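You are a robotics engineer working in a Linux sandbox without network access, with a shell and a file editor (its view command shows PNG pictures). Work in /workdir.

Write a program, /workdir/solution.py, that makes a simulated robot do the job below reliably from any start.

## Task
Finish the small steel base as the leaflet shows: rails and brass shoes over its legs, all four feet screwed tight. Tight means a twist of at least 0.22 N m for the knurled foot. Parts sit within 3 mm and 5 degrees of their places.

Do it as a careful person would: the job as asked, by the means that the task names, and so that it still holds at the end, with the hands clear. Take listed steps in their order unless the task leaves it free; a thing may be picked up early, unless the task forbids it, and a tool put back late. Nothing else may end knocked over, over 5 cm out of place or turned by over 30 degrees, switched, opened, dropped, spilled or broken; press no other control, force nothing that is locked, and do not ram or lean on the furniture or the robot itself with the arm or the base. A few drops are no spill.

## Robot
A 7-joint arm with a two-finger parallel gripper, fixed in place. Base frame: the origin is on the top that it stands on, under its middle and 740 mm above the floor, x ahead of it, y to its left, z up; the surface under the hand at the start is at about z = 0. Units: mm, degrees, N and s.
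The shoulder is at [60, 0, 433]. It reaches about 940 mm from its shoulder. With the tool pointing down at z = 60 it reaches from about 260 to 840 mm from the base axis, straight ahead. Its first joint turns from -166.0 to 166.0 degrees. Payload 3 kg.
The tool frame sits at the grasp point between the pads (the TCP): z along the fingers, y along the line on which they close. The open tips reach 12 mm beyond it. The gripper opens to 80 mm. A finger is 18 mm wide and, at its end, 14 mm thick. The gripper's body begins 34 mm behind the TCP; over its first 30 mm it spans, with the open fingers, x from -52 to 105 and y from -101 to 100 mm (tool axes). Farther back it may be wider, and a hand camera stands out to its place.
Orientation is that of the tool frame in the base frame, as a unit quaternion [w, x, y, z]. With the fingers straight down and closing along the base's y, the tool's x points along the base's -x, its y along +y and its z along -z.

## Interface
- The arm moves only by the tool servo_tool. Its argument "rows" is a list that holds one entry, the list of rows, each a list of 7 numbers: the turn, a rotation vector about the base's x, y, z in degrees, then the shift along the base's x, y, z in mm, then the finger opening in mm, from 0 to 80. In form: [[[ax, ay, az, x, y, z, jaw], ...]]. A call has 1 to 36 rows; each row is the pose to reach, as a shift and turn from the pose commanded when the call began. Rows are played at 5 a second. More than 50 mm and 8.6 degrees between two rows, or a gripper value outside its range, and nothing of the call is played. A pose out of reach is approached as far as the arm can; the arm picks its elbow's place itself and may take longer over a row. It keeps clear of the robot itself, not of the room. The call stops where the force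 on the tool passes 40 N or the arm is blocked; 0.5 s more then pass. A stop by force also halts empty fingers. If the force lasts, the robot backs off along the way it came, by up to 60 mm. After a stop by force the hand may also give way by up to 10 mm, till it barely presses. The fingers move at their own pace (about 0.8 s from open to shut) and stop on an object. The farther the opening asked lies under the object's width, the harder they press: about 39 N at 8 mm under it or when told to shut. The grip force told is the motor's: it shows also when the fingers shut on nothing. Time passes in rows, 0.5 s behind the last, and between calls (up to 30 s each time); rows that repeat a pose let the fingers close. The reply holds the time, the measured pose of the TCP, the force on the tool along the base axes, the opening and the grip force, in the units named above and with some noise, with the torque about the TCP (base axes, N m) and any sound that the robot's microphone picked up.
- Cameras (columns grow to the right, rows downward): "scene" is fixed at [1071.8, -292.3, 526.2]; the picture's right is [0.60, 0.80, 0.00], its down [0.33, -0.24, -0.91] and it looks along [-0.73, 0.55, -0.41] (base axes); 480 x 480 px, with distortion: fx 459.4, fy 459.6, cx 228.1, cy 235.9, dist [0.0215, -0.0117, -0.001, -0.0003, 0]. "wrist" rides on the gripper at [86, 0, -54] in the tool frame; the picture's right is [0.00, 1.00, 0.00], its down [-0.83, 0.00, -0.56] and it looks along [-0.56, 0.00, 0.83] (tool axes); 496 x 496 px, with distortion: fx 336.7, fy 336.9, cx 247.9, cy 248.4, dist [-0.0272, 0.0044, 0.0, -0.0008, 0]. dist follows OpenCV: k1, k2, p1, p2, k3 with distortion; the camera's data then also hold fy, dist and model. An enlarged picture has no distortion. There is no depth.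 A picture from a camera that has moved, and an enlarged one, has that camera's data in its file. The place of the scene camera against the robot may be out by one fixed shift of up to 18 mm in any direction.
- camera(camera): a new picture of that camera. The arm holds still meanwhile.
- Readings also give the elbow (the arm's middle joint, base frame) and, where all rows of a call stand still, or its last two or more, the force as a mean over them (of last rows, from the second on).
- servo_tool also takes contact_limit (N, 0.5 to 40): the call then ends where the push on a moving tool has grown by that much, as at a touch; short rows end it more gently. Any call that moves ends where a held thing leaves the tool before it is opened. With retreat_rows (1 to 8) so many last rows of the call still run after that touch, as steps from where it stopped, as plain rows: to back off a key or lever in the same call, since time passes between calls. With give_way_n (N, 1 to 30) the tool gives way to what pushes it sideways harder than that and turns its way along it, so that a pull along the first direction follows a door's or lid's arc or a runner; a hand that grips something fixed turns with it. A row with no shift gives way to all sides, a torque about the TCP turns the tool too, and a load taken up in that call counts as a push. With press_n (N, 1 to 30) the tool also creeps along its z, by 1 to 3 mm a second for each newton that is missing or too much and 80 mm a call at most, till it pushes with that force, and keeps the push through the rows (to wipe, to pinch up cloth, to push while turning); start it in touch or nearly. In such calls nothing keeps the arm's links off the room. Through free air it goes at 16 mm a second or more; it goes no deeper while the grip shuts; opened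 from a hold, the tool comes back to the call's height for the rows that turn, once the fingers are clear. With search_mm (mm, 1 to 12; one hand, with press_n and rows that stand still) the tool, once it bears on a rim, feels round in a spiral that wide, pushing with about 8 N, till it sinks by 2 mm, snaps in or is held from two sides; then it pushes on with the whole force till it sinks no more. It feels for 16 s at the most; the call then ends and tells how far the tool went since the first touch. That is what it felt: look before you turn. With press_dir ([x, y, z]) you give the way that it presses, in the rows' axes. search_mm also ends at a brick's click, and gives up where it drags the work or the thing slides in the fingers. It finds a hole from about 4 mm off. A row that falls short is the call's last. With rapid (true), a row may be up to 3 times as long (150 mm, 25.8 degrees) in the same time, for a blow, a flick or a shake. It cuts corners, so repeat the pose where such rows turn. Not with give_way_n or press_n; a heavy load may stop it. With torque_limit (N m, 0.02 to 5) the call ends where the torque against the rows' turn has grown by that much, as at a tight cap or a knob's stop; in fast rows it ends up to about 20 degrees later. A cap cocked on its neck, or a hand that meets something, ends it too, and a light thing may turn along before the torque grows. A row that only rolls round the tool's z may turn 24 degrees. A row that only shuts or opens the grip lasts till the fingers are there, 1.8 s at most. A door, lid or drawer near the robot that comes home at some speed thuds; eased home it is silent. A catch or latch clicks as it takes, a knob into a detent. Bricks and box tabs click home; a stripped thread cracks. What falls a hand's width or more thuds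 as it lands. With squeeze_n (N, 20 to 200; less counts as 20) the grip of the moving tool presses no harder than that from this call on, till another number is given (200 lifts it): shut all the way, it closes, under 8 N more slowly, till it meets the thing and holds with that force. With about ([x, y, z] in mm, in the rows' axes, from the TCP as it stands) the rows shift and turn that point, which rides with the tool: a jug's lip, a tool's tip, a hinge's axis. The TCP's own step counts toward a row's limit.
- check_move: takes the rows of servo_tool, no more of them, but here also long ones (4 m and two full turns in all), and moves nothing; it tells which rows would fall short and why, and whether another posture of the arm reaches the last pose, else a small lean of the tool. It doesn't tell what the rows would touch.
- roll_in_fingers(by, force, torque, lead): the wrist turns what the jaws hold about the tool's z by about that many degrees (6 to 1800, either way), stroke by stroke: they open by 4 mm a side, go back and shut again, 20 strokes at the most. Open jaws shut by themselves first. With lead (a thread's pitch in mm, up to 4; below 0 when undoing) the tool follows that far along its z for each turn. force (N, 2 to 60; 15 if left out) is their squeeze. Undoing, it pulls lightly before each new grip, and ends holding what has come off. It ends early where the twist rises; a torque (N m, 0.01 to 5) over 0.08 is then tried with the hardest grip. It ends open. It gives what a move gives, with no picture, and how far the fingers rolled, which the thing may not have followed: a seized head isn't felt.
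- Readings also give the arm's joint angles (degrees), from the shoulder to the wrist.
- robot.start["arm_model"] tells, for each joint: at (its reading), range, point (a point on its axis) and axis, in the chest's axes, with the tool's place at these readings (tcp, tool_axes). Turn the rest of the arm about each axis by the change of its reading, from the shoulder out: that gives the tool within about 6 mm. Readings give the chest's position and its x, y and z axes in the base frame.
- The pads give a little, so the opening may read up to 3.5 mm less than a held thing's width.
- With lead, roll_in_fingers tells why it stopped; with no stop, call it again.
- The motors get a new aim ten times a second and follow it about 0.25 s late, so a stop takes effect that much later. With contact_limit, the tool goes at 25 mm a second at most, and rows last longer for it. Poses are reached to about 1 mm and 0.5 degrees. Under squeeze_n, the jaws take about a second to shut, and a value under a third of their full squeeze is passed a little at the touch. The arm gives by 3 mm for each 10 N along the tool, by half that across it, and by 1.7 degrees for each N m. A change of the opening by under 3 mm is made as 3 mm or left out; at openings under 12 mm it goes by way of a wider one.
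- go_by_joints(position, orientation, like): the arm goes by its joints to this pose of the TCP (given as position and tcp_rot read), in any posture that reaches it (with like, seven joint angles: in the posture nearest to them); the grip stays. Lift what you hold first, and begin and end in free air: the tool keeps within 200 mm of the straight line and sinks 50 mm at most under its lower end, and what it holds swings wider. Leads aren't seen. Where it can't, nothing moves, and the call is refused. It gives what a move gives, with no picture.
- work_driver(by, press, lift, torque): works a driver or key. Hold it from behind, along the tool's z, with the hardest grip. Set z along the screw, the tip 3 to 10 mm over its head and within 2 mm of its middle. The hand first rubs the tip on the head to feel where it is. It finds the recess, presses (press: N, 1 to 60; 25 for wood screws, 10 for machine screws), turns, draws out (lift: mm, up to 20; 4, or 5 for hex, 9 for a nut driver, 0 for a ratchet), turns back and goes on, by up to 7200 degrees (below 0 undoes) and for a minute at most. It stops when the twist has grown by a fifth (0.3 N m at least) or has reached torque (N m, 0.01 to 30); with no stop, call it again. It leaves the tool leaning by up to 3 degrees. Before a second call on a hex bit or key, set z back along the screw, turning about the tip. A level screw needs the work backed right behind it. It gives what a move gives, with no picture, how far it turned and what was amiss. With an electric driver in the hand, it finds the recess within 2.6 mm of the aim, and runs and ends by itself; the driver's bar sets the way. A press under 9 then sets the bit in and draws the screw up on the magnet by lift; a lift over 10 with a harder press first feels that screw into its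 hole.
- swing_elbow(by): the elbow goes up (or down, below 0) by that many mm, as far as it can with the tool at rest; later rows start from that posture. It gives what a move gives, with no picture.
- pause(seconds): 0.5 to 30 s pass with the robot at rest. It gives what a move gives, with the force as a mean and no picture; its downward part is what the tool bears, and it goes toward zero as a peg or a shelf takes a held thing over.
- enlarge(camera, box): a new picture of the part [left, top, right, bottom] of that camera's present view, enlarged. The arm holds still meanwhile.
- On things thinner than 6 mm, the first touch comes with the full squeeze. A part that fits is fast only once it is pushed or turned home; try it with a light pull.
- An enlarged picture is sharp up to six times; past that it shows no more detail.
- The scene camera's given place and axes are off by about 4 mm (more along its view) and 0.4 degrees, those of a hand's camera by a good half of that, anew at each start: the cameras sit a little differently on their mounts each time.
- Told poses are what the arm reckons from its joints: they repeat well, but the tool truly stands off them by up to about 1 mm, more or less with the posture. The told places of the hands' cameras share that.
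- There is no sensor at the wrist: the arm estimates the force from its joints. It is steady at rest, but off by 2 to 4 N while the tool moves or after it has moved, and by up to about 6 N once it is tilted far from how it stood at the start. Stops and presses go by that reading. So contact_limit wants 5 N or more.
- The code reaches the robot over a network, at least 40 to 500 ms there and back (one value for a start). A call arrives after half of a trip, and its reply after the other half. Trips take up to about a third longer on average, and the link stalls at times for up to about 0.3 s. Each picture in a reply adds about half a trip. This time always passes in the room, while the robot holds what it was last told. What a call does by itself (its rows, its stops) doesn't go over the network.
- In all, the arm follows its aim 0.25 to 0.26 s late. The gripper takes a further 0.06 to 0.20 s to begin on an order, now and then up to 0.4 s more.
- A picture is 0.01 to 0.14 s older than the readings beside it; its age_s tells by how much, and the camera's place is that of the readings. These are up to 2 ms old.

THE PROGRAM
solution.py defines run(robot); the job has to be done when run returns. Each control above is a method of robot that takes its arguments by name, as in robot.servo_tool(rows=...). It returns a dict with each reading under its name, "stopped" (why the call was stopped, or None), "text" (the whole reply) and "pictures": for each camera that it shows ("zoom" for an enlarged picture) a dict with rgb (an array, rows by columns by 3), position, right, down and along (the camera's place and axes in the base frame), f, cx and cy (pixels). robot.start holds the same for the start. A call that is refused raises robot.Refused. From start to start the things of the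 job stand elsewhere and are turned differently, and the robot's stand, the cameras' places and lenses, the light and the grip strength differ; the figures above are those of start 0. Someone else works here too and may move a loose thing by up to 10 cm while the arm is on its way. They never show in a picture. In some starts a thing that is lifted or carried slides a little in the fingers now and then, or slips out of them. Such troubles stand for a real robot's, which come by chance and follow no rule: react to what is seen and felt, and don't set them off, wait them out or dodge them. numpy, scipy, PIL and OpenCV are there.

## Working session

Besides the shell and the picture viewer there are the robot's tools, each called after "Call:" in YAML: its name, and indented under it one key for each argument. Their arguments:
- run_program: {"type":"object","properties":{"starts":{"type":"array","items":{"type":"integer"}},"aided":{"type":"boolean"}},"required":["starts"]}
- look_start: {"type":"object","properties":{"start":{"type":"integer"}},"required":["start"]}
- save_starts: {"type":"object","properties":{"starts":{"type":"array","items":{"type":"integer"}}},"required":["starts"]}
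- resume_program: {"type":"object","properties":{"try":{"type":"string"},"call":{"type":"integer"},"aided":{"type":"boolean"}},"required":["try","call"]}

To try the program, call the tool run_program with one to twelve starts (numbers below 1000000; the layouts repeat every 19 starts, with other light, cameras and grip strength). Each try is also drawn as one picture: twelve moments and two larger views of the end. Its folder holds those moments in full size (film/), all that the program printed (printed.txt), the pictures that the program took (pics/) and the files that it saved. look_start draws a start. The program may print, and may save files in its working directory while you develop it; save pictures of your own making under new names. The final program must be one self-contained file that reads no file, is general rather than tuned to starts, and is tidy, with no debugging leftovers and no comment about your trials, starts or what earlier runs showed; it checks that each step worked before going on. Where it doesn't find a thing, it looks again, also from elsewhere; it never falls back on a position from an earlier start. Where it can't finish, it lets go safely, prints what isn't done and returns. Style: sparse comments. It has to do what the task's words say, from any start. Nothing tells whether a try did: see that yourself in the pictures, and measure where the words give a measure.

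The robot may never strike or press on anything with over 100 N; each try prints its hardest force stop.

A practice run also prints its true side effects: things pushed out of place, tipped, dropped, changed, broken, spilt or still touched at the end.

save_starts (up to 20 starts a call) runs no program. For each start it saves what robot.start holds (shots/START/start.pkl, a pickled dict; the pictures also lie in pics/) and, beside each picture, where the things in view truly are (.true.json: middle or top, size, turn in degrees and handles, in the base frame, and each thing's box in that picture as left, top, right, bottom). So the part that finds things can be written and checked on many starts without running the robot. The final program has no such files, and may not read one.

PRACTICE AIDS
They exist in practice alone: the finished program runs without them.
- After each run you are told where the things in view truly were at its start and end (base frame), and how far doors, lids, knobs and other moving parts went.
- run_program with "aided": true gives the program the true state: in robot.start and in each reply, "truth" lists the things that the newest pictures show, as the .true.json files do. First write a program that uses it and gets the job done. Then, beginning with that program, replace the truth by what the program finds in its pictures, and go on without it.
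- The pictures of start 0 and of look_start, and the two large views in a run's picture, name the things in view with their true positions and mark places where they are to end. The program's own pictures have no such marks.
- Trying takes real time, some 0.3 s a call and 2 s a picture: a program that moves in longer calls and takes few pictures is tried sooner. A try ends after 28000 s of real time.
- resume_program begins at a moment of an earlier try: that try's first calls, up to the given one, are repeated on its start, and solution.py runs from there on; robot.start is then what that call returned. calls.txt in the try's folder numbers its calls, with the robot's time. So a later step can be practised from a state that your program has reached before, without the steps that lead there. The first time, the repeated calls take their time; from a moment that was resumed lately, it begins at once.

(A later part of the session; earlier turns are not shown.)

```bash
cd /workdir/dev; wc -l p*.py dbg.py; cat p0_head.py p1_vision.py
```

```text
  119 p0_head.py
  366 p1_vision.py
  315 p2_arm.py
  176 p3_room.py
  315 p4_plan.py
  478 p5_job.py
   35 dbg.py
 1804 total
"""Finishes the steel base: long rails, short rails, brass shoes, then the four feet."""
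import copy
import functools
import itertools

import cv2
import numpy as np
from scipy.optimize import least_squares
from scipy.spatial.transform import Rotation as Rot

LEG_TOP, SPAN_X, SPAN_Y = 140.0, 250.0, 160.0
LEGS = np.array([[x * SPAN_X / 2, y * SPAN_Y / 2, 0] for x, y in ((1, 1), (-1, 1), (-1, -1), (1, -1))])
UP = np.array([0.0, 0.0, 1.0])


def rz(deg):
    return Rot.from_euler("z", deg, degrees=True)


def ry(deg):
    return Rot.from_euler("y", deg, degrees=True)


def wrap(deg, period=360.0):
    return (deg + period / 2) % period - period / 2


def bearing(v):
    return float(np.degrees(np.arctan2(v[1], v[0])))


def norm(v):
    return float(np.linalg.norm(v))


def angle(a, b):
    return float(np.degrees((a * b.inv()).magnitude()))


def slant(v):
    """How far a direction is off straight up."""
    return float(np.degrees(np.arctan2(norm(v[:2]), v[2])))


class Pose:
    def __init__(self, p, R=None):
        self.p = np.array(p, float)
        self.R = Rot.identity() if R is None else R

    def __call__(self, points):
        return self.R.apply(points) + self.p

    def __mul__(self, other):
        return Pose(self(other.p), self.R * other.R)

    def __add__(self, shift):
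        return Pose(self.p + shift, self.R)

    def inv(self):
        return Pose(-self.R.inv().apply(self.p), self.R.inv())

    def axis(self, i):
        return self.R.as_matrix()[:, i]

    @property
    def yaw(self):
        return bearing(self.axis(0))


def spin(R):
    return Pose([0, 0, 0], R)


class Solid:
    """A box, or a cylinder along z, given by its ranges in the pose's axes."""

    def __init__(self, x, y, z, pose=Pose([0, 0, 0]), is_round=False):
        ranges = np.array([r if np.ndim(r) else (-r, r) for r in (x, y, z)], float)
        self.half, self.is_round = np.ptp(ranges, axis=1) / 2, is_round
        self.middle, self.axes = pose(ranges.mean(1)), pose.R.as_matrix()
        self.extent = np.abs(self.axes) @ self.half

    def local(self, points):
        return (points - self.middle) @ self.axes

    def distance(self, points):
        q = np.abs(self.local(points))
        if self.is_round:
            q = np.stack([np.hypot(q[..., 0], q[..., 1]), 0 * q[..., 1], q[..., 2]], -1)
        q = q - self.half
        return np.linalg.norm(np.maximum(q, 0), axis=-1) + np.minimum(q.max(-1), 0)

    def hides(self, eye, points, spare=0.0):
        a, ray = self.local(eye), self.local(points) - self.local(eye) + 1e-9
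        near, far = (-self.half - spare - a) / ray, (self.half + spare - a) / ray
        return np.maximum(np.minimum(near, far).max(-1), 0) < np.minimum(np.maximum(near, far).min(-1), 1)

    def skin(self, step):
        ticks = (np.linspace(-1, 1, int(2 * h / step) + 2) for h in self.half)
        grid = np.stack(np.meshgrid(*ticks), -1).reshape(-1, 3)
        grid = grid[np.abs(grid).max(1) == 1]
        if self.is_round:
            grid[:, :2] /= np.maximum(np.linalg.norm(grid[:, :2], axis=1, keepdims=True), 1)
        return (grid * self.half) @ self.axes.T + self.middle


def gap(points, solids, far=40.0):
    """The least distance between the points and the solids, up to far."""
    low, high = points.min(0), points.max(0)
    for s in solids:
        if (s.middle + s.extent + max(far, 0) > low).all() and (s.middle - s.extent - max(far, 0) < high).all():
            far = min(far, s.distance(points).min())
    return far


def hidden(eye, points, solids, spare=1.0):
    return functools.reduce(np.logical_or, (s.hides(eye, points, spare) for s in solids), np.zeros(len(points), bool))


# ---------------------------------------------------------------- seeing

class View:
    """A picture and its camera; mount corrects the camera's told turn and place."""

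    def __init__(self, picture, mount=np.zeros(6), fingers=()):
        self.picture, self.fingers = picture, list(fingers)
        self.rgb = np.asarray(picture["rgb"], np.float32)
        self.size = self.rgb.shape[0]
        told = Rot.from_matrix(np.array([picture[k] for k in ("right", "down", "along")]).T)
        self.pose = Pose(picture["position"], told) * Pose(mount[3:], Rot.from_rotvec(mount[:3], degrees=True))
        self.eye, self.axes = self.pose.p, self.pose.R.as_matrix()
        self.f = np.array([picture["f"], picture.get("fy", picture["f"])])
        self.centre = np.array([picture["cx"], picture["cy"]])
        self.dist = picture.get("dist")

    @functools.lru_cache(8)
    def smooth(self, blur):
        return cv2.GaussianBlur(np.log(self.rgb + 40.0), (0, 0), blur)

    def project(self, points):
        c = (np.asarray(points, float) - self.eye) @ self.axes
        x, y = (np.clip(c[..., i] / np.maximum(c[..., 2], 1.0), -1.5, 1.5) for i in (0, 1))
        if self.dist is not None:
            k1, k2, p1, p2, k3 = self.dist
            r2 = x * x + y * y
            k = 1 + r2 * (k1 + r2 * (k2 + r2 * k3))
            x, y = x * k + 2 * p1 * x * y + p2 * (r2 + 2 * x * x), y * k + p1 * (r2 + 2 * y * y) + 2 * p2 * x * y
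        return np.stack([x, y], -1) * self.f + self.centre

    def scale(self, point):
        """Pixels per mm at this point."""
        return self.f[0] / max((point - self.eye) @ self.axes[:, 2], 1.0)

    def shows(self, points, margin=2):
        uv = self.project(points)
        return ((uv > margin) & (uv < self.size - 1 - margin)).all(-1)

    def ground(self, z):
        """Where the middle of the view meets this height."""
        return self.eye + self.axes[:, 2] * (z - self.eye[2]) / min(self.axes[2, 2], -0.3) * [1, 1, 0] + UP * (z - self.eye[2])


def sample(image, uv):
    uv = uv.astype(np.float32)
    return cv2.remap(image, uv[..., 0], uv[..., 1], cv2.INTER_LINEAR, borderMode=cv2.BORDER_REPLICATE)


def tones(rgb):
    """Log brightness, redness and blueness: light and colour cast only shift them."""
    c = np.log(rgb + 8.0)
    return np.stack([c.mean(-1), c[..., 0] - c[..., 1], c[..., 2] - c[..., 1]], -1)


class Plan:
    """A picture redrawn from straight above, true to scale at one height, less what the solids hide."""

    def __init__(self, view, centre, half, step, solids=()):
        self.step, self.corner = step, np.array([centre[0] - half, centre[1] - half, centre[2]], float)
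        self.eye, n = view.eye, int(2 * half / step) + 1
        points = self.point(np.stack(np.meshgrid(np.arange(n), np.arange(n)), -1))
        blur = 0.4 * step * view.scale(np.asarray(centre, float))
        rgb = cv2.GaussianBlur(view.rgb, (0, 0), blur) if 0.6 < blur < 12 else view.rgb
        self.rgb, self.in_view = sample(rgb, view.project(points)), view.shows(points)
        self.seen = self.in_view & ~self.shade(solids)

    def point(self, cells):
        cells = np.asarray(cells, float) * self.step
        return self.corner + np.concatenate([cells, 0 * cells[..., :1]], -1)

    def cells(self, points):
        return np.rint((points - self.corner)[:, :2] / self.step).astype(np.int32)

    def flatten(self, points):
        """Where the lines of sight through the points meet this height."""
        drop = np.maximum(self.eye[2] - points[:, 2:], 10.0)
        return self.eye + (points - self.eye) * (self.eye[2] - self.corner[2]) / drop

    def shade(self, solids):
        mask = np.zeros(self.in_view.shape, np.uint8)
        for solid in solids:
            points = solid.skin(solid.half[0] / 2 if solid.is_round else 1e4)
            if points[:, 2].max() > self.corner[2] + 3:
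                points[:, 2] = np.maximum(points[:, 2], self.corner[2])
                cv2.fillConvexPoly(mask, cv2.convexHull(self.cells(self.flatten(points))), 1)
        return mask > 0

    def grain(self):
        """The direction of the edges, as a vector at twice their angle."""
        c = np.log(self.rgb + 25.0)
        gx, gy = (cv2.Sobel(c, cv2.CV_32F, *d, scale=1 / 8) for d in ((1, 0), (0, 1)))
        a, b = (gx * gx - gy * gy).sum(-1), (2 * gx * gy).sum(-1)
        return (np.dstack([a, b]) * (self.seen / (np.hypot(a, b) + 0.003))[..., None]).astype(np.float32)

    def stamp(self, points, weights):
        cells = np.rint(points[:, :2] / self.step).astype(int)
        r = np.abs(cells).max() + 1
        stamp = np.zeros((2 * r + 1, 2 * r + 1), np.float32)
        np.add.at(stamp, (cells[:, 1] + r, cells[:, 0] + r), weights)
        return stamp

    def match(self, points, tangents):
        """How well the outline lies on edges when it is shifted to each cell."""
        twice, weight = 2 * np.arctan2(tangents[:, 1], tangents[:, 0]), np.hypot(*tangents[:, :2].T)
        return sum(cv2.filter2D(self.grain[..., i], -1, self.stamp(points, -f(twice) * weight / weight.sum()),
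                                borderType=cv2.BORDER_CONSTANT) for i, f in enumerate((np.cos, np.sin)))

    def peaks(self, kind, table=None, ease=1.0):
        """Places where the outline and the tint of the kind's top both fit, the best first."""
        if table is not None:
            tint = (kind.tint(*np.moveaxis(tones(self.rgb) - table, -1, 0)) * self.seen).astype(np.float32)
            area = np.vstack([kind.face, kind.around])
            weights = np.repeat([1 / len(kind.face), -1 / len(kind.around)], [len(kind.face), len(kind.around)])
        best, turn = np.full(self.seen.shape, -1.0, np.float32), np.zeros(self.seen.shape)
        for yaw in kind.yaws:
            score = self.match(*map(rz(yaw).apply, kind.edges))
            if table is not None:
                score += cv2.filter2D(tint, -1, self.stamp(rz(yaw).apply(area), weights), borderType=cv2.BORDER_CONSTANT)
            turn[score > best] = yaw
            best = np.maximum(best, score)
        k = 2 * int(kind.apart / self.step) + 1
        rows, cols = np.nonzero((best >= cv2.dilate(best, np.ones((k, k)))) & (best > ease * kind.least))
        return [Pose(self.point([c, r]), rz(turn[r, c])) for r, c in sorted(zip(rows, cols), key=lambda i: -best[i])]

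    def align(self, kind, pose, doubt):
        """Shifts the pose to where its whole outline fits best. Gives how well, and the pose."""
        points, tangents = kind.outline(pose.inv()(self.eye))
        points, ahead = self.flatten(pose(points)), self.flatten(pose(points + 0.2 * tangents))
        n, k = len(self.seen) // 2, int(doubt / self.step)
        score = cv2.GaussianBlur(self.match(points - self.point([n, n]), ahead - points), (0, 0), 0.7)
        score = score[n - k:n + k + 1, n - k:n + k + 1]
        row, col = np.unravel_index(score.argmax(), score.shape)
        nearer = (self.eye[2] - pose(kind.middle)[2]) / (self.eye[2] - self.corner[2])
        return score.max(), pose + np.array([col - k, row - k, 0]) * self.step * nearer


def line(a, b, step=1.5):
    a, b = np.array(a, float), np.array(b, float)
    n = max(int(norm(b - a) / step), 2)
    return a + np.outer(np.linspace(0, 1, n), b - a), np.tile((b - a) / norm(b - a), (n, 1))


def join(*edges):
    return tuple(np.vstack(e) for e in zip(*edges))


def rectangle(length, width, x=0.0, y=0.0, z=0.0, step=1.5, trim=2.0):
    a, b = length / 2, width / 2
    return join(*(line((x + trim - a, y + s * b, z), (x + a - trim, y + s * b, z), step) for s in (-1, 1)),
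                *(line((x + s * a, y + trim - b, z), (x + s * a, y + b - trim, z), step) for s in (-1, 1)))


def circle(radius, x=0.0, y=0.0, z=0.0, n=40):
    t = np.arange(n) * 2 * np.pi / n
    return np.c_[x + radius * np.cos(t), y + radius * np.sin(t), z + 0 * t], np.c_[-np.sin(t), np.cos(t), 0 * t]


def patch(length, width, step=4.0):
    x, y = (np.linspace(-s / 2, s / 2, int(s / step) + 2) for s in (length, width))
    return np.array([[a, b, 0.0] for a in x for b in y])


def crests(view, points, tangents, reach, fewest):
    """Looks reach mm, or fewest pixels, to both sides of an outline for edges that run along it.

    Gives for each point its normal in the picture and its weight, then the steps (px) and the slopes across it.
    """
    uv, scale = view.project(points), view.scale(points.mean(0))
    t = view.project(points + 0.2 * tangents) - uv
    length = np.linalg.norm(t, axis=1, keepdims=True) + 1e-9
    t /= length
    normals, steps = np.c_[-t[:, 1], t[:, 0]], np.linspace(-1, 1, 41) * max(reach * scale, fewest)
    spacing = steps[1] - steps[0]
    image = view.smooth(round(max(1.0, 0.9 * spacing), 1))

    def slopes(uv):
        along = np.linspace(-1, 1, 5) * max(0.4 * scale, 2.0)
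        profile = np.mean([sample(image, (uv + a * t)[:, None] + steps[:, None] * normals[:, None]) for a in along], 0)
        return np.linalg.norm(np.gradient(profile, axis=1), axis=2) * max(1.5, spacing) / spacing

    slope, grain = slopes(uv), np.median(slopes(np.random.default_rng(0).uniform(0, view.size, uv.shape)))
    crest = np.pad((slope[:, 1:-1] >= slope[:, :-2]) & (slope[:, 1:-1] > slope[:, 2:]), ((0, 0), (1, 1)))
    return normals, length[:, 0] / (0.2 * scale), steps, slope, crest, grain


def visible(view, outline, pose, solids):
    points, tangents = outline(pose.inv()(view.eye))
    keep = view.shows(pose(points), 4) & ~hidden(view.eye, pose(points), [*solids, *view.fingers])
    return points[keep], pose.R.apply(tangents[keep])


def support(view, outline, pose, solids=(), give=0.45):
    """The share of the outline that lies on sharp edges, for each direction in the picture."""
    points, tangents = visible(view, outline, pose, solids)
    if len(points) < 12:
        return np.zeros(8)
    normals, weight, steps, slope, crest, grain = crests(view, pose(points), tangents, 4 * give, 9)
    near = np.abs(steps) < give * view.scale(pose(points).mean(0)) + 0.8
    k = int(max(5 / (steps[1] - steps[0]), 4))
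    flanks = np.lib.stride_tricks.sliding_window_view(np.pad(slope, ((0, 0), (k, k)), "edge"), k + 1, 1).min(2)
    found = np.clip(((slope - 2.0 * np.maximum(flanks[:, k:], flanks[:, :-k]) - 1.5 * grain) * crest)[:, near].max(1) / 0.012, 0, 1)
    weight = weight[:, None] * (normals @ circle(1, n=16)[0][:8, :2].T) ** 2
    return found @ weight / (weight.sum(0) + 0.5)


def fit(view, outline, pose, slack, reaches, solids=(), give=0.45):
    """Moves the pose till its outline lies on the picture's edges. Gives the least share found, and the pose.

    slack: how far it may shift (mm) and turn (degrees) along its own axes; reaches: how far edges are sought.
    """
    slack, x = np.array(slack, float), np.zeros(6)

    def moved(x):
        return pose * Pose(x[:3] * slack[:3], Rot.from_rotvec(x[3:] * slack[3:], degrees=True))

    for reach in reaches:
        own, tangents = visible(view, outline, moved(x), solids)
        if len(own) < 12:
            return 0.0, pose
        points, n = moved(x)(own), np.arange(len(own))
        normals, weight, steps, slope, crest, grain = crests(view, points, tangents, reach, 4)
        i = 1 + np.argmax((crest * np.sqrt(np.maximum(slope - 2 * grain, 0)) * np.exp(-(steps / steps[-1]) ** 2))[:, 1:-1], axis=1)
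        left, mid, right = slope[n, i - 1], slope[n, i], slope[n, i + 1]
        uv, scale = view.project(points), view.scale(points.mean(0))
        offset = (steps[i] + (steps[1] - steps[0]) * np.clip(0.5 * (left - right) / (left - 2 * mid + right - 1e-9), -1, 1)) / scale
        jac = np.array([((view.project(moved(x + d)(own)) - uv) * normals).sum(1) for d in np.eye(6) * 0.01]).T / (0.01 * scale)
        weight = weight * np.clip((mid - 2.2 * grain) / 0.02, 0, 1) * crest[n, i] * 30 / (weight.sum() * (0.25 * reach) ** 2)
        step = np.zeros(6)
        for width in np.geomspace(0.6, 0.2, 6) * reach:
            trust = weight / (1 + ((offset - jac @ step) / max(width, 0.7 / scale)) ** 2) ** 2
            step = np.linalg.solve(jac.T @ (jac * trust[:, None]) + np.eye(6), jac.T @ (trust * offset) - x)
        x = x + step
    return support(view, outline, moved(x), solids, give).min(), moved(x)


def best_of(fits):
    return max(fits, key=lambda f: f[0])


def box_edges(size, radius, eye):
    """The edges of a box with rounded edges, its top at z = 0, as seen from the eye."""
    core, middle, edges = size / 2 - radius, -UP * size[2] / 2, []
    for along, signs in itertools.product(range(3), itertools.product((-1, 1), repeat=2)):
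        u, (a, b) = np.eye(3)[along], np.eye(3)[[along - 1, along - 2]] * np.array(signs)[:, None]
        centre = middle + core * (a + b)
        out = np.cross(u, eye - centre)
        out *= np.sign(out @ (a + b)) / (norm(out) + 1e-9)
        faces = [side for side in (a, b) if (eye - centre) @ side > radius]
        if len(faces) == 2:
            front = max(faces, key=lambda side: (eye - centre) @ side)
            out = (a + b + front) / np.sqrt(5)
        if faces:
            points, tangents = line(*(centre + radius * out + s * u * (core - 1) for s in (-1, 1)), 1.0)
            edges.append((points, tangents * (0.5 if len(faces) == 2 or (eye - centre) @ faces[0] < 0.5 * norm(eye) else 1)))
    return join(*edges)


def turned_edges(profile, eye, n):
    """The outline of a convex turned shape, given by radii and heights from the top down, as seen from the eye."""
    corners = np.array([(0, profile[0][1]), *profile, (0, profile[-1][1])], float)
    edges = []
    for before, (r, z), after in zip(corners, corners[1:], corners[2:]):
        points, tangents = circle(r, z=z, n=n)
        out, up = points[:, :2] @ eye[:2] / r - r, eye[2] - z
        faces = [dr * up - dz * out > 0 for dr, dz in ((r, z) - before, after - (r, z))]
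        edges.append((points[faces[0] != faces[1]], tangents[faces[0] != faces[1]]))
        if after[0] == r and norm(eye[:2]) > max(r, 0.25 * abs(up)):
            for side in (-1, 1):
                p = rz(bearing(eye) + side * np.degrees(np.arccos(r / norm(eye[:2])))).apply([r, 0, 0])
                edges.append(line(p + UP * z, p + UP * after[1], 1.3))
    return join(*edges)


def foot_outline(eye):
    edges, others = [], []
    for profile, n in (([(16.5, 0), (18, -2), (18, -14)], 80), ([(8.5, -16), (8.5, -20)], 36),
                       ([(3.7, -21), (3.7, -33.5), (2.9, -35)], 18)):
        points, tangents = turned_edges(profile, eye, n)
        rays = points[:, None] + np.linspace(1, 45, 30)[:, None] * ((eye - points) / norm(eye))[:, None]
        keep = ~np.any([s.distance(rays).min(1) < 0.5 for s in others] or [np.zeros(len(points))], axis=0)
        edges.append((points[keep], tangents[keep]))
        others.append(Solid(profile[1][0], profile[1][0], (profile[-1][1], profile[0][1]), is_round=True))
    return join(*edges)


def shoe_outline(eye):
    edges, height, aside = [box_edges(SHOE.size, 1.3, eye)], SHOE.size[2], norm(eye[:2])
    if eye[2] > 0.2 * aside:
        edges.append(circle(4.87, n=60))
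    if -height - eye[2] > 0.2 * aside:
        edges.append(rectangle(25.4, 25.4, z=-height, step=2.0))
    return join(*edges)


def soft(x):
    return np.clip(0.5 + x, 0.0, 1.0)


class Kind:
    """A sort of thing. Its frame lies in the middle of its top face, with x along its length.

    edges, face and tint describe its top; rests lists how it can lie: its tilt and the height of its middle.
    """

    def __init__(self, name, size, edges, tint=None, yaws=(0,), least=1.0, step=2.0, apart=16.0, holes=(), face=None,
                 outline=None, rests=None, middle=None):
        self.name, self.size, self.edges, self.tint, self.yaws = name, np.array(size, float), edges, tint, yaws
        self.least, self.step, self.apart, self.outline = least, step, apart, outline or (lambda eye: edges)
        self.middle, self.rests = -UP * (middle or size[2] / 2), rests or [(0, size[2] / 2)]
        self.face = patch(size[0] - 6, size[1] - 6) if face is None else face
        self.around = rectangle(size[0] + 12, size[1] + 12, step=4)[0]
        for x, width in holes:
            self.face = self.face[np.abs(self.face - [x, 0, 0]).max(1) > width / 2 + 2]
            self.around = np.vstack([self.around, patch(width - 5, width - 5, 3) + [x, 0, 0]])

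    def lying(self, xy, yaw, tilt, height):
        return Pose([xy[0], xy[1], height], rz(yaw) * ry(tilt)) * Pose(-self.middle)


def rail_outline(span, upper, lower, eye):
    """upper and lower are the weights of the two edges of a wall that is in view."""
    edges, drop = [], 13 / (max(eye[2], 1) + 13)
    for x, half, facing in ((0, (span / 2 + 28, 22), 1), (span / 2, (13, 13), -1), (-span / 2, (13, 13), -1)):
        for out in np.array([[1, 0, 0], [-1, 0, 0], [0, 1, 0], [0, -1, 0]]):
            middle, along = [x, 0, -0.55] + out * [*half, 0], np.cross(UP, out) * [half[0] - 1.5, half[1] - 1.5, 0]
            points, tangents = line(middle - along, middle + along, 1.0 if facing < 0 or out[0] else 2.5)
            wall = facing * (eye - middle) @ out * drop > 0.7
            edges.append((points, tangents * (upper if wall else 1)))
            if wall:
                through = np.abs(points + (eye - points) * drop - [x, 0, 0])[:, :2].max(1) < (12.3 if facing < 0 else 1e4)
                edges.append((points[through] - 12.9 * UP, tangents[through] * lower))
    return join(*edges)


def rail(name, span, weights, tint):
    holes = [(s * span / 2, 26) for s in (-1, 1)]
    edges = join(rectangle(span + 55.6, 43.6), *(rectangle(w, w, x, step=0.8) for x, w in holes))
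    return Kind(name, (span + 56, 44, 14), edges, tint, range(0, 180, 3), 0.85, 2.5, 30, holes,
                outline=functools.partial(rail_outline, span, *weights))


LONG = rail("long walnut rail", SPAN_X, (0.35, 1.0),
            lambda light, red, blue: soft(-5 * light - 1.2) * soft(20 * red - 0.8) * soft(10 * blue + 2))
SHORT = rail("short maple rail", SPAN_Y, (1.0, 0.25),
             lambda light, red, blue: np.clip(2 * light - 5 * blue, -0.4, 1.2) * soft(10 * blue + 3))
SHOE = Kind("brass shoe", (29.95, 29.95, 34.6), join(rectangle(29.8, 29.8, step=1), circle(4.87, n=60)),
            lambda light, red, blue: np.maximum(soft(-8 * blue - 1.4), soft(6 * light - 1.8)),
            range(0, 90, 10), 1.1, 1.5, holes=[(0, 8)], outline=shoe_outline, rests=[(0, 17.3), (90, 15), (180, 17.3)])
FOOT = Kind("foot", (36, 36, 35), circle(17.5),
            lambda light, red, blue: 2 * soft(-6 * light - 1.2) * soft(20 * blue - 2) * soft(20 * red + 3.4),
            face=join(circle(5, n=8), circle(10, n=16), circle(14, n=16))[0], least=1.2,
            outline=foot_outline, rests=[(0, 27), (96, 18), (180, 8)], middle=8)
RACK = Kind("rack", (240, 40, 19), rectangle(240, 40), lambda light, red, blue: soft(-15 * red - 2.4),
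            range(0, 180, 4), 1.0, 3.0, 100)
BASE = Kind("base", (274, 184, LEG_TOP),
            join(*(line((-105, s * y, 0), (105, s * y, 0)) for s in (-1, 1) for y in (69, 91)),
                 *(line((s * x, -60, 0), (s * x, 60, 0)) for s in (-1, 1) for x in (114, 136))),
            yaws=range(0, 180, 3), least=0.45, apart=60)
RING = Kind("ring", (13, 13, 1), join(circle(6.5), circle(4.15)), least=0.4, step=0.4, apart=5)
BORE = Kind("shoe's bore", (10, 10, 1), circle(4.87, n=60), least=0.35, step=0.4, apart=5)
HEAD = Kind("foot's head", (36, 36, 14), circle(17), least=0.25, step=0.8, apart=6,
            outline=functools.partial(turned_edges, [(16.5, 0), (18, -2), (18, -14)], n=80))
RAILS = (LONG, SHORT)
```

```bash
cd /workdir/dev; cat p2_arm.py p3_room.py
```

```text
# ---------------------------------------------------------------- moving

class Trouble(Exception):
    """A step didn't work."""


class Missing(Trouble):
    """A thing isn't where it was looked for."""


def tool(yaw, tilt=0.0):
    """Fingers down with the camera looking towards yaw; tilt swings the fingers away from there, the camera up."""
    return rz(yaw) * ry(180 + tilt)


def fingers(jaw, pose=Pose([0, 0, 0])):
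    return [Solid(x, (s * jaw / 2, s * (jaw / 2 + thick)), z, pose)
            for s in (-1, 1) for x, thick, z in ((9.5, 14, (-6, 12)), (10.5, 19, (-20, -6)), (11, 26, (-37, -20)))]


@functools.lru_cache
def finger_skin(jaw):
    return np.vstack([s.skin(6) for s in fingers(jaw)])


PALM = np.vstack([s.skin(14) for s in (
    Solid(23, 102, (-60, -34)), Solid(30, 101, (-103, -60)), Solid((-52, -30), 17, (-98, -56)),
    Solid((30, 75), 22, (-90, -56)), Solid((75, 108), 22, (-90, -46)), Solid(25, 90, (-160, -103)),
    Solid(47, 47, (-260, -103), is_round=True))])
WRIST = np.vstack([s.skin(18) for s in (  # x along the forearm, z along the sixth joint
    Solid(53, 53, (-50, 132), is_round=True), Solid((-200, 0), 36, (55, 122)), Solid((-330, -170), 52, 55))])
ELBOW = Solid(68, 68, (-100, 100), is_round=True).skin(25)
UPPER_ARM, FOREARM, FOLDED, CRUISE = 326.6, 392.8, 216.0, 305.0


def told_pose(reply):
    return Pose(reply["position"], Rot.from_quat(np.roll(reply["tcp_rot"], -1)))


def blend(a, b, t):
    return Pose(a.p + t * (b.p - a.p), Rot.from_rotvec(t * (b.R * a.R.inv()).as_rotvec()) * a.R)


def steps(path, mm, deg):
    """Poses along path(0..1), easing in and out, no farther apart than given."""
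    n = 1
    while True:
        t = np.linspace(0, 1, n + 1)
        poses = [path(s) for s in t - 0.6 * np.sin(2 * np.pi * t) / (2 * np.pi)]
        worst = max(max(norm(a.p - b.p) / mm, angle(a.R, b.R) / deg) for a, b in zip(poses, poses[1:]))
        if worst <= 1:
            return poses[1:]
        n = max(n + 1, int(n * worst))


def straight(*poses, mm=40.0, deg=8.0):
    return [p for a, b in zip(poses, poses[1:]) for p in steps(functools.partial(blend, a, b), mm, deg)]


class Reach:
    """The arm's geometry."""

    def __init__(self, start):
        model, chest = start["arm_model"], np.array(start["chest axes"])
        self.pivots, self.hinges = model["point"] @ chest + start["chest position"], model["axis"] @ chest
        self.hinges /= np.linalg.norm(self.hinges, axis=1, keepdims=True)
        self.home, self.limits, self.shoulder = np.array(model["at"]), np.array(model["range"]).T, self.pivots[1]
        self.tcp = told_pose(start).p, told_pose(start).R.as_matrix()

    def forward(self, joints):
        """The tool's place and axes, then a point on each joint's axis, and that axis."""
        R, p, pivots, hinges = np.eye(3), np.zeros(3), [], []
        for pivot, hinge, turn in zip(self.pivots, self.hinges, np.radians(joints - self.home)):
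            pivots.append(R @ pivot + p)
            hinges.append(R @ hinge)
            R = R @ cv2.Rodrigues(hinge * turn)[0]
            p = pivots[-1] - R @ pivot
        return R @ self.tcp[0] + p, R @ self.tcp[1], np.array(pivots), np.array(hinges)

    def place(self, joints):
        p, R, _, _ = self.forward(joints)
        return Pose(p, Rot.from_matrix(R))

    def links(self, joints):
        """Points all over the wrist, the forearm and the elbow."""
        _, _, pivots, hinges = self.forward(joints)
        return np.vstack([pivots[i] + points @ [hinges[i - 1], np.cross(hinges[i], hinges[i - 1]), hinges[i]]
                          for i, points in ((5, WRIST), (3, ELBOW))])

    def trace(self, joints, poses):
        """The joint angles with which the servo follows the poses. None where it can't."""
        low, high, found = np.minimum(self.limits[0] + 1, joints - 0.5), np.maximum(self.limits[1] - 1, joints + 0.5), []
        for pose in poses:
            axes = pose.R.as_matrix()
            for _ in range(30):
                p, R, pivots, hinges = self.forward(joints)
                error = np.r_[(pose.p - p) / 1000, cv2.Rodrigues(axes @ R.T)[0].ravel()]
                if norm(error[:3]) < 0.001 and norm(error[3:]) < 0.01:
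                    break
                jac = np.vstack([np.cross(hinges, p - pivots).T / 1000, hinges.T])
                step = np.degrees(jac.T @ np.linalg.solve(jac @ jac.T + 1e-5 * np.eye(6), error))
                joints = joints + step / max(np.abs(step).max() / 6, 1)
            else:
                return None
            if (joints < low).any() or (joints > high).any():
                return None
            found.append(joints)
        return found

    def posture(self, pose):
        """The joint angles for a pose high up, with the elbow up. None where there are none."""
        w, a, b = self.wrist(pose) - self.shoulder, UPPER_ARM, FOREARM
        d, z = norm(w), rz(-bearing(w)).apply(pose.axis(2))
        lift, fold = np.degrees(np.arccos(np.clip([(a * a + d * d - b * b) / (2 * a * d),
                                                   (a * a + b * b - d * d) / (2 * a * b)], -1, 1)))
        shoulder, elbow = slant(w) - lift - 14.6, 206.7 - fold
        wrist = 180 - shoulder - elbow - np.degrees(np.arctan2(z[0], -z[2]))
        joints = np.clip([bearing(w), shoulder, 0, elbow, 0, wrist, -self.polar(pose)[3]], *self.limits)
        found = self.trace(joints, [pose])
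        return None if found is None else found[0]

    def polar(self, pose):
        """Radius, bearing and height about the shoulder, then the hand's roll and lean against that bearing."""
        d = pose.p - self.shoulder
        local = rz(-bearing(d)) * pose.R * ry(180)
        q = local.as_quat()
        roll = wrap(np.degrees(2 * np.arctan2(q[2], q[3])) - 45) + 45
        return np.r_[norm(d[:2]), bearing(d), pose.p[2], roll, (local * rz(-roll)).as_rotvec()]

    def unpolar(self, v):
        return Pose(self.shoulder * [1, 1, 0] + rz(v[1]).apply([v[0], 0, v[2]]),
                    rz(v[1]) * Rot.from_rotvec(v[4:]) * rz(v[3]) * ry(180))

    def arc(self, *poses, mm=45.0):
        """Round the robot rather than through it, and the way round that the wrist can roll."""
        marks = [self.polar(p) for p in poses]
        return [self.unfold(p, FOLDED) for a, b in zip(marks, marks[1:])
                for p in steps(lambda t: self.unpolar(a + t * (b - a)), mm, 8.0)]

    def unfold(self, pose, distance=FOLDED + 12):
        """The pose, moved outward where the arm can't fold that far."""
        while norm(self.wrist(pose) - self.shoulder) < distance:
            pose = pose + rz(bearing(pose.p - self.shoulder)).apply([3.0, 0, 0])
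        return pose

    def above(self, pose, radius=330.0, height=CRUISE):
        """The place at cruising height from which the hand comes down to this pose."""
        v = self.polar(pose)
        v[0], v[2], v[3] = np.clip(v[0], radius, 750), max(v[2], height), np.clip(v[3], -103, 193)
        return self.unfold(self.unpolar(v))

    def wrist(self, pose):
        back = pose.p - 207 * pose.axis(2)
        inward = np.cross(pose.axis(2), np.cross(back - self.shoulder, UP))
        return back + 88 * inward / norm(inward)

    def spare(self, pose):
        """About how many mm the pose lies inside the arm's reach."""
        distance = norm(self.wrist(pose) - self.shoulder)
        return min(1.5 * (distance - FOLDED), UPPER_ARM + FOREARM - 2 - distance, 3 * (158 - abs(self.polar(pose)[3] - 45)))


class Arm(Reach):
    """goal is the pose last commanded, at the one last measured."""

    def __init__(self, robot):
        super().__init__(robot.start)
        self.robot = robot
        self.read(robot.start)
        self.goal, self.jaw = self.at, 80.0
        self.camera = self.at.inv() * View(robot.start["pictures"]["wrist"]).pose

    def read(self, reply):
        self.at, self.opening, self.twist = told_pose(reply), reply["opening"], reply["moment"][2]
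        self.joints = np.array(reply["joint angles"])
        return reply.get("stopped")

    def rows(self, poses):
        return [[[*map(float, (p.R * self.goal.R.inv()).as_rotvec(degrees=True)), *map(float, p.p - self.goal.p),
                  float(self.jaw)] for p in poses]]

    def play(self, poses, jaw=None, may_stop=False, **options):
        """Runs the poses. Gives why they were stopped, or None."""
        self.jaw = self.jaw if jaw is None else jaw
        for i in range(0, len(poses), 36):
            path = [self.goal, *poses[i:i + 36]]
            stopped = self.read(self.robot.servo_tool(rows=self.rows(path[1:]), **options))
            self.goal = path[-1]
            if stopped and "row's line" in stopped:
                passed = (blend(a, b, t) for a, b in zip(path, path[1:]) for t in np.linspace(0, 1, 9))
                self.goal = min(passed, key=lambda p: norm(p.p - self.at.p) + angle(p.R, self.at.R))
            if (stopped and "row's line" not in stopped) or norm(self.at.p - self.goal.p) > 7:
                self.goal, stopped = self.at, stopped or "it fell short"
            if stopped and not may_stop:
                raise Trouble("the arm was stopped: " + stopped.split(";")[0])
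            if stopped:
                return stopped
        return None

    def move(self, *poses, mm=40.0, deg=8.0, rest=0, **options):
        return self.play(straight(self.goal, *poses, mm=mm, deg=deg) + [poses[-1]] * rest, **options)

    def feel(self, *poses, limit=6.0):
        """Goes slowly till something is touched. Tells whether it was."""
        stopped = self.move(*poses, mm=4.0, deg=2.0, rest=1, may_stop=True, contact_limit=limit)
        if stopped and "the force on the tool" not in stopped:
            raise Trouble("the arm was stopped: " + stopped.split(";")[0])
        return bool(stopped)

    def grip(self, jaw, **options):
        self.play([self.goal] * 4, jaw=jaw, **options)

    def trim(self):
        """At rest in free air: takes in part of what lies between the commanded and the measured pose."""
        self.goal = Pose(blend(self.goal, self.at, 0.45).p, blend(self.goal, self.at, 0.3).R)

    def swing(self, pose, joints, splits=3):
        """Goes by the joints, in shorter stages where the robot refuses a long one."""
        try:
            stopped = self.read(self.robot.go_by_joints(position=pose.p.tolist(), like=joints.tolist(),
                                                        orientation=np.roll(pose.R.as_quat(), 1).tolist()))
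        except self.robot.Refused as refusal:
            note('swing refused', self.joints.round(), joints.round(), str(refusal)[:150])  # DBG
            if not splits:
                raise Trouble(f"the arm didn't go by its joints: {refusal}") from None
            halfway = (self.joints + joints) / 2
            self.swing(self.place(halfway), halfway, splits - 1)
            return self.swing(pose, joints, splits - 1)
        if np.abs(self.joints - joints).max() > 15: note('swing off', self.joints.round(), joints.round())  # DBG
        self.goal = self.at if stopped else pose
        if stopped:
            raise Trouble("the arm was stopped: " + stopped.split(";")[0])

    def can_follow(self, poses):
        poses = [poses[i] for i in sorted(set(np.linspace(0, len(poses) - 1, 36).astype(int)))]
        try:
            text = self.robot.check_move(rows=self.rows(poses))["text"]
            if "would fall short" in text: note('check', text[text.find('('):][:110])  # DBG
            return "would fall short" not in text
        except self.robot.Refused:
            return False


class Eyes:
    def __init__(self, arm):
        self.arm, self.robot, self.mount = arm, arm.robot, np.zeros(6)
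        self.lens = self.robot.start["pictures"]["wrist"]

    def expected(self, pose):
        """The view that the hand's camera has from this pose of the tool."""
        camera = pose * self.arm.camera
        right, down, along = camera.R.as_matrix().T
        picture = dict(self.lens, position=camera.p, right=right, down=down, along=along)
        return View(picture, self.mount, fingers(self.arm.opening, pose))

    def taken(self, picture):
        self.arm.at = View(picture).pose * self.arm.camera.inv()
        return View(picture, self.mount, fingers(self.arm.opening, self.arm.at))

    def wide(self):
        return self.taken(self.robot.camera(camera="wrist")["pictures"]["wrist"])

    def zoom(self, points, margin):
        """An enlarged view of these points and that many mm about them."""
        view, points = self.expected(self.arm.at), np.atleast_2d(points)
        uv = np.clip(view.project(points), 0, view.size)
        half = np.ptp(uv, axis=0).max() / 2 + margin * view.scale(points.mean(0))
        if half > 0.4 * view.size:
            return self.wide()
        half = int(max(half, view.size / 12 + 1))
        u, v = np.clip((uv.min(0) + uv.max(0)) / 2, half, view.size - half).astype(int).tolist()
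        reply = self.robot.enlarge(camera="wrist", box=[u - half, v - half, u + half, v + half])
        return self.taken(reply["pictures"]["zoom"])

    def post(self, point, yaw, tilt, distance, slope, side=0.0):
        """The tool's pose with the camera that far from the point, looking at it slope degrees off the vertical."""
        eye = point + (rz(yaw) * ry(-slope)).apply([0, side, distance])
        return Pose(eye - tool(yaw, tilt).apply(self.arm.camera.p), tool(yaw, tilt))

    def spot(self, kind, point, doubt):
        """Finds a round thing near the point. Gives its place and the view, or None."""
        reach = doubt + kind.size[0] / 2 + 2
        view = self.zoom(point, reach + 2)
        slack = (4, 4, 5, 0, 0, 0) if kind is HEAD else (2, 2, 0, 0, 0, 0)
        for pose in Plan(view, point, reach, kind.step).peaks(kind)[:3]:
            share, pose = fit(view, kind.outline, pose, slack, (2.5, 1.5) * (kind is HEAD) + (1.0, 0.6, 0.4))
            note('spot', kind.name, round(share, 2), (pose.p - point).round(1))  # DBG
            if share > 0.5:
                return pose.p, view
        return None

    def calibrate(self, ring, go):
        """Looks at one leg's ring from all round to learn how the camera truly sits on the hand."""
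        ahead, sights = bearing(ring - self.arm.shoulder), []
        for yaw, *rest in ((180, 34, 330, 0, 0), (180, 0, 130, 15, 0), (90, 0, 130, 45, 0), (90, 0, 230, 12, 80),
                           (0, 0, 130, 15, -45), (0, -15, 150, 50, 0), (0, 25, 130, 0, 0), (-85, 0, 130, 15, 0),
                           (-85, 0, 130, 50, 40)):
            pose = self.post(ring, ahead + yaw, *rest)
            if self.arm.spare(pose) > 0:
                go(pose)
                found = self.spot(RING, ring, 10)
                if found:
                    sights.append((found[1].picture, found[1].project(found[0])))
        if len(sights) < 6:
            raise Trouble("the leg's ring wasn't seen often enough to check the camera")

        def misses(x):
            views = [View(picture, x[:6]) for picture, _ in sights]
            off = [(v.project(x[6:]) - uv) / v.scale(x[6:]) for v, (_, uv) in zip(views, sights)]
            return np.r_[np.ravel(off) / 0.12, x[:3] / 0.4, x[3:6] / 2.5, (x[8] - LEG_TOP) / 1.0]

        self.mount = least_squares(misses, np.r_[np.zeros(6), ring], loss="soft_l1").x[:6]
        note('calib', len(sights), self.mount)  # DBG


# ---------------------------------------------------------------- what is where

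STAND = [Solid((-190, 150), (-125, 217), (60, 100)), Solid(125, 125, (0, 60), is_round=True),
         Solid((-187, -133), (143, 197), (100, 1200), is_round=True), Solid((-100, 60), 85, (100, 520)),
         Solid((-20, 140), 80, (100, 520), is_round=True)]
BEHIND = [((-540, -55), (0, 200), (0, 320), Pose([0, 148, -LEG_TOP], Rot.from_euler("x", -31, degrees=True))),  # the leaflet
          (1500, (0, 130), (0, 1200), Pose([0, 370, -LEG_TOP]))]  # the wall
SLOTS = {LONG: [Pose([0, s * SPAN_Y / 2, -46]) for s in (-1, 1)],
         SHORT: [Pose([s * SPAN_X / 2, 0, -32], rz(90)) for s in (-1, 1)],
         SHOE: [Pose(leg + 2.6 * UP) for leg in LEGS],
         FOOT: [Pose(leg + 22.6 * UP) for leg in LEGS]}


class Part:
    def __init__(self, kind, pose):
        self.kind, self.pose = kind, pose

    @property
    def middle(self):
        return self.pose(self.kind.middle)

    @property
    def lean(self):
        return slant(self.pose.axis(2))

    @property
    def rest(self):
        return min((tilt for tilt, _ in self.kind.rests), key=lambda tilt: abs(tilt - self.lean))

    def solids(self):
        length, width, height = self.kind.size
        if self.kind is FOOT:
            return [Solid(r, r, z, self.pose, True) for r, z in ((18, (-14, 0)), (8.5, (-20, -14)), (4, (-35, -20)))]
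        if self.kind is BASE:
            return [Solid(length / 2, width / 2, (-height, 23 - height), self.pose)] + [
                Solid(r, r, z, self.pose * Pose(leg)) for leg in LEGS for r, z in ((19, (-68, -60)), (12, (-height, 0)))]
        return [Solid(length / 2, width / 2, (-height, 0), self.pose)]

    def skin(self, step=9.0):
        return np.vstack([s.skin(step) for s in self.solids()])

    def overlaps(self, solids):
        return gap(np.vstack([self.skin(), self.middle]), solids) < -4


class Room:
    """The base (its pose lies amid the tops of its legs), the filled slots, the loose parts and the bare table."""
    CELL, CORNER = 5.0, np.array([-550.0, -900.0])

    def __init__(self, eyes):
        self.eyes, self.base, self.rack, self.fixed = eyes, None, None, list(STAND)
        self.filled, self.loose, self.table = set(), [], np.zeros((361, 361), bool)

    def open_slots(self, kind):
        return [i for i in range(len(SLOTS[kind])) if (kind, i) not in self.filled]

    def slot(self, kind, i):
        return self.base * SLOTS[kind][i]

    def parts(self, kind):
        return [p for p in self.loose if p.kind is kind]

    def missing(self, kind):
        return len(self.open_slots(kind)) - len(self.parts(kind))

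    def solids(self, *without):
        parts = [Part(kind, pose) for kind, pose in ((BASE, self.base), (RACK, self.rack)) if pose]
        parts += [Part(kind, self.slot(kind, i)) for kind, i in self.filled]
        return self.fixed + [s for p in parts + self.loose if p not in without for s in p.solids()]

    def cells(self, points):
        return np.clip(np.rint((points[..., :2] - self.CORNER) / self.CELL), 0, len(self.table) - 1).astype(np.int32)

    def elbow_room(self, solids=()):
        """A function that tells how far points lie from anything but bare table."""
        bare = cv2.morphologyEx(self.table.astype(np.uint8), cv2.MORPH_CLOSE, np.ones((5, 5), np.uint8))
        for solid in solids:
            cv2.fillConvexPoly(bare, cv2.convexHull(self.cells(solid.skin(1e4 if not solid.is_round else 8))), 0)
        distance = cv2.distanceTransform(bare, cv2.DIST_L2, 5) * self.CELL
        return lambda points: distance.T[tuple(np.moveaxis(self.cells(points), -1, 0))]

    def fit_rails(self, view):
        """Refits the base by the rails that are on it. Tells whether they were seen."""
        def outline(eye):
            edges = []
            for kind, slot in ((kind, SLOTS[kind][i]) for kind, i in self.filled if kind in RAILS):
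                points, tangents = kind.outline(slot.inv()(eye))
                keep = ~hidden(eye, slot(points), [s for s in solids if s.middle[2] + s.extent[2] > slot.p[2] + 1])
                edges.append((slot(points[keep]), slot.R.apply(tangents[keep])))
            return join(*edges)

        solids = [s for kind, i in self.filled for s in Part(kind, SLOTS[kind][i]).solids()]
        solids += [Solid(14, 14, (-60, 0), Pose(leg)) for leg in LEGS]
        share, pose = fit(view, outline, self.base, (4, 4, 0, 0, 0, 2), (6, 3, 1.5), give=1.0)
        note('fit_rails', round(share, 2), pose.p, round(pose.yaw, 1))  # DBG
        if share > 0.5:
            self.base = pose
        return share > 0.5

    def locate(self, part, view):
        """Refits a part that lies about where it was. Tells whether it is there."""
        kind, solids, upward = part.kind, self.solids(part), np.abs(part.pose.R.inv().apply(UP))
        plan = Plan(view, part.middle, kind.size[0] / 2 + 45, 0.8, solids + view.fingers)
        flat = kind is not FOOT and upward.max() > 0.9999
        slack = (*(3 - 2.2 * upward), *(3 * upward if flat else (3, 3, 3 * (kind is not FOOT))))
        share, pose = best_of(fit(view, kind.outline, start, slack, (2.5, 1.2, 0.6), solids, 0.6)
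                              for start in (part.pose, plan.align(kind, part.pose, 9)[1]))
        note('locate', part.kind.name, round(share, 2), (pose.p - part.pose.p).round(1))  # DBG
        if share > 0.62:
            part.pose = pose
        return share > 0.62

    def identify(self, kind, pose, *without):
        """Takes a closer look at what may be a part, and finds how it lies. Gives the part or None."""
        solids, middle, fits = self.solids(*without), pose(kind.middle), []
        view = self.eyes.zoom(Part(kind, pose).skin(1e4), 30)
        plan, ray = Plan(view, middle, kind.size[0] / 2 + 40, 1.0, solids + view.fingers), middle - view.eye
        racked = kind is FOOT and self.rack and gap(middle[None] * [1, 1, 0], Part(RACK, self.rack).solids()) < 10
        for tilt, height in kind.rests:
            height += 4.3 * (bool(racked) and not tilt)
            at = view.eye + ray * (height - view.eye[2]) / ray[2]
            yaws = (pose.yaw + np.arange(-3, 4) if kind in RAILS else range(0, 360, 15) if 0 < tilt < 180 else
                    range(0, 90, 10) if kind is SHOE else [0])
            aligned = sorted((plan.align(kind, kind.lying(at, yaw, tilt, height), 16) for yaw in yaws), key=lambda a: -a[0])
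            for _, start in aligned[:3 if 0 < tilt < 180 else 1]:
                upward = np.abs(start.R.inv().apply(UP))
                slack = (*(3 - 2.2 * upward), *((4, 4, 0) if kind is FOOT else 4 * upward))
                share, found = fit(view, kind.outline, start, slack, (2.5, 1.2, 0.7), solids, 0.7)
                if kind in RAILS and share < 0.65:
                    share, found = fit(view, kind.outline, start, (10, 8, 15, 6, 8, 3), (8, 4, 2, 1.2), solids, 0.7)
                    share -= 0.1
                seen = len(visible(view, kind.outline, found, solids)[0]) / len(kind.outline(found.inv()(view.eye))[0])
                fits.append((share - 0.08 * (tilt > 0) - max(0.6 - seen, 0), Part(kind, found)))
        share, part = best_of(fits)
        note('identify', kind.name, np.round([f[0] for f in fits], 2), part.middle.round(0), round(part.lean))  # DBG
        return part if share > 0.62 else None

    def scan(self, ease=1.0):
        """From high up: drops the parts that are gone and adds those that are new."""
        view = self.eyes.wide()
        centre = view.ground(0)
        near = Plan(view, centre, 330, 3, self.solids() + view.fingers)
        table = np.median(tones(near.rgb)[near.seen], axis=0)

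        def peaks(kind, solids, ease=1.0):
            return Plan(view, centre + UP * kind.size[2], 520, kind.step, solids + view.fingers).peaks(kind, table, ease)

        if self.rack is None:
            self.rack = next(iter(peaks(RACK, self.solids(*self.loose))), None)
        for kind in filter(self.open_slots, SLOTS):
            found = peaks(kind, self.solids(*self.loose), ease)
            for part in self.parts(kind):
                skin = part.skin(30)
                in_sight = view.shows(skin, 10) & ~hidden(view.eye, skin, self.solids(*self.loose) + view.fingers)
                stays = part.lean < 15 and any(
                    norm((p.p - part.pose.p)[:2]) < 4 and (kind is FOOT or abs(wrap(p.yaw - part.pose.yaw, 90)) < 8)
                    for p in found)
                if not stays and in_sight.mean() > 0.6:
                    again = self.identify(kind, part.pose, part)
                    self.loose.remove(part)
                    self.loose += [again] if again else []
            tries = 2 + 2 * self.missing(kind)
            for pose in found:
                guess = Part(kind, pose)
                known = [s for p in self.loose if p.kind is kind or p.kind not in RAILS for s in p.solids()]
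                if tries and self.missing(kind) > 0 and not guess.overlaps(known + STAND):
                    tries -= 1
                    part = self.identify(kind, pose)
                    if part and not part.overlaps(known):
                        self.loose.append(part)
        whole = Plan(view, [*(self.CORNER + 900), 0], 900, self.CELL, view.fingers)
        light, red, blue = np.moveaxis(tones(whole.rgb) - table, -1, 0)
        wood = (np.abs(red) < 0.07) & (np.abs(blue + 0.03) < 0.1) & (light > -1.1) & (light < 0.4)
        self.table |= whole.seen & (wood | whole.shade(self.solids()))
```

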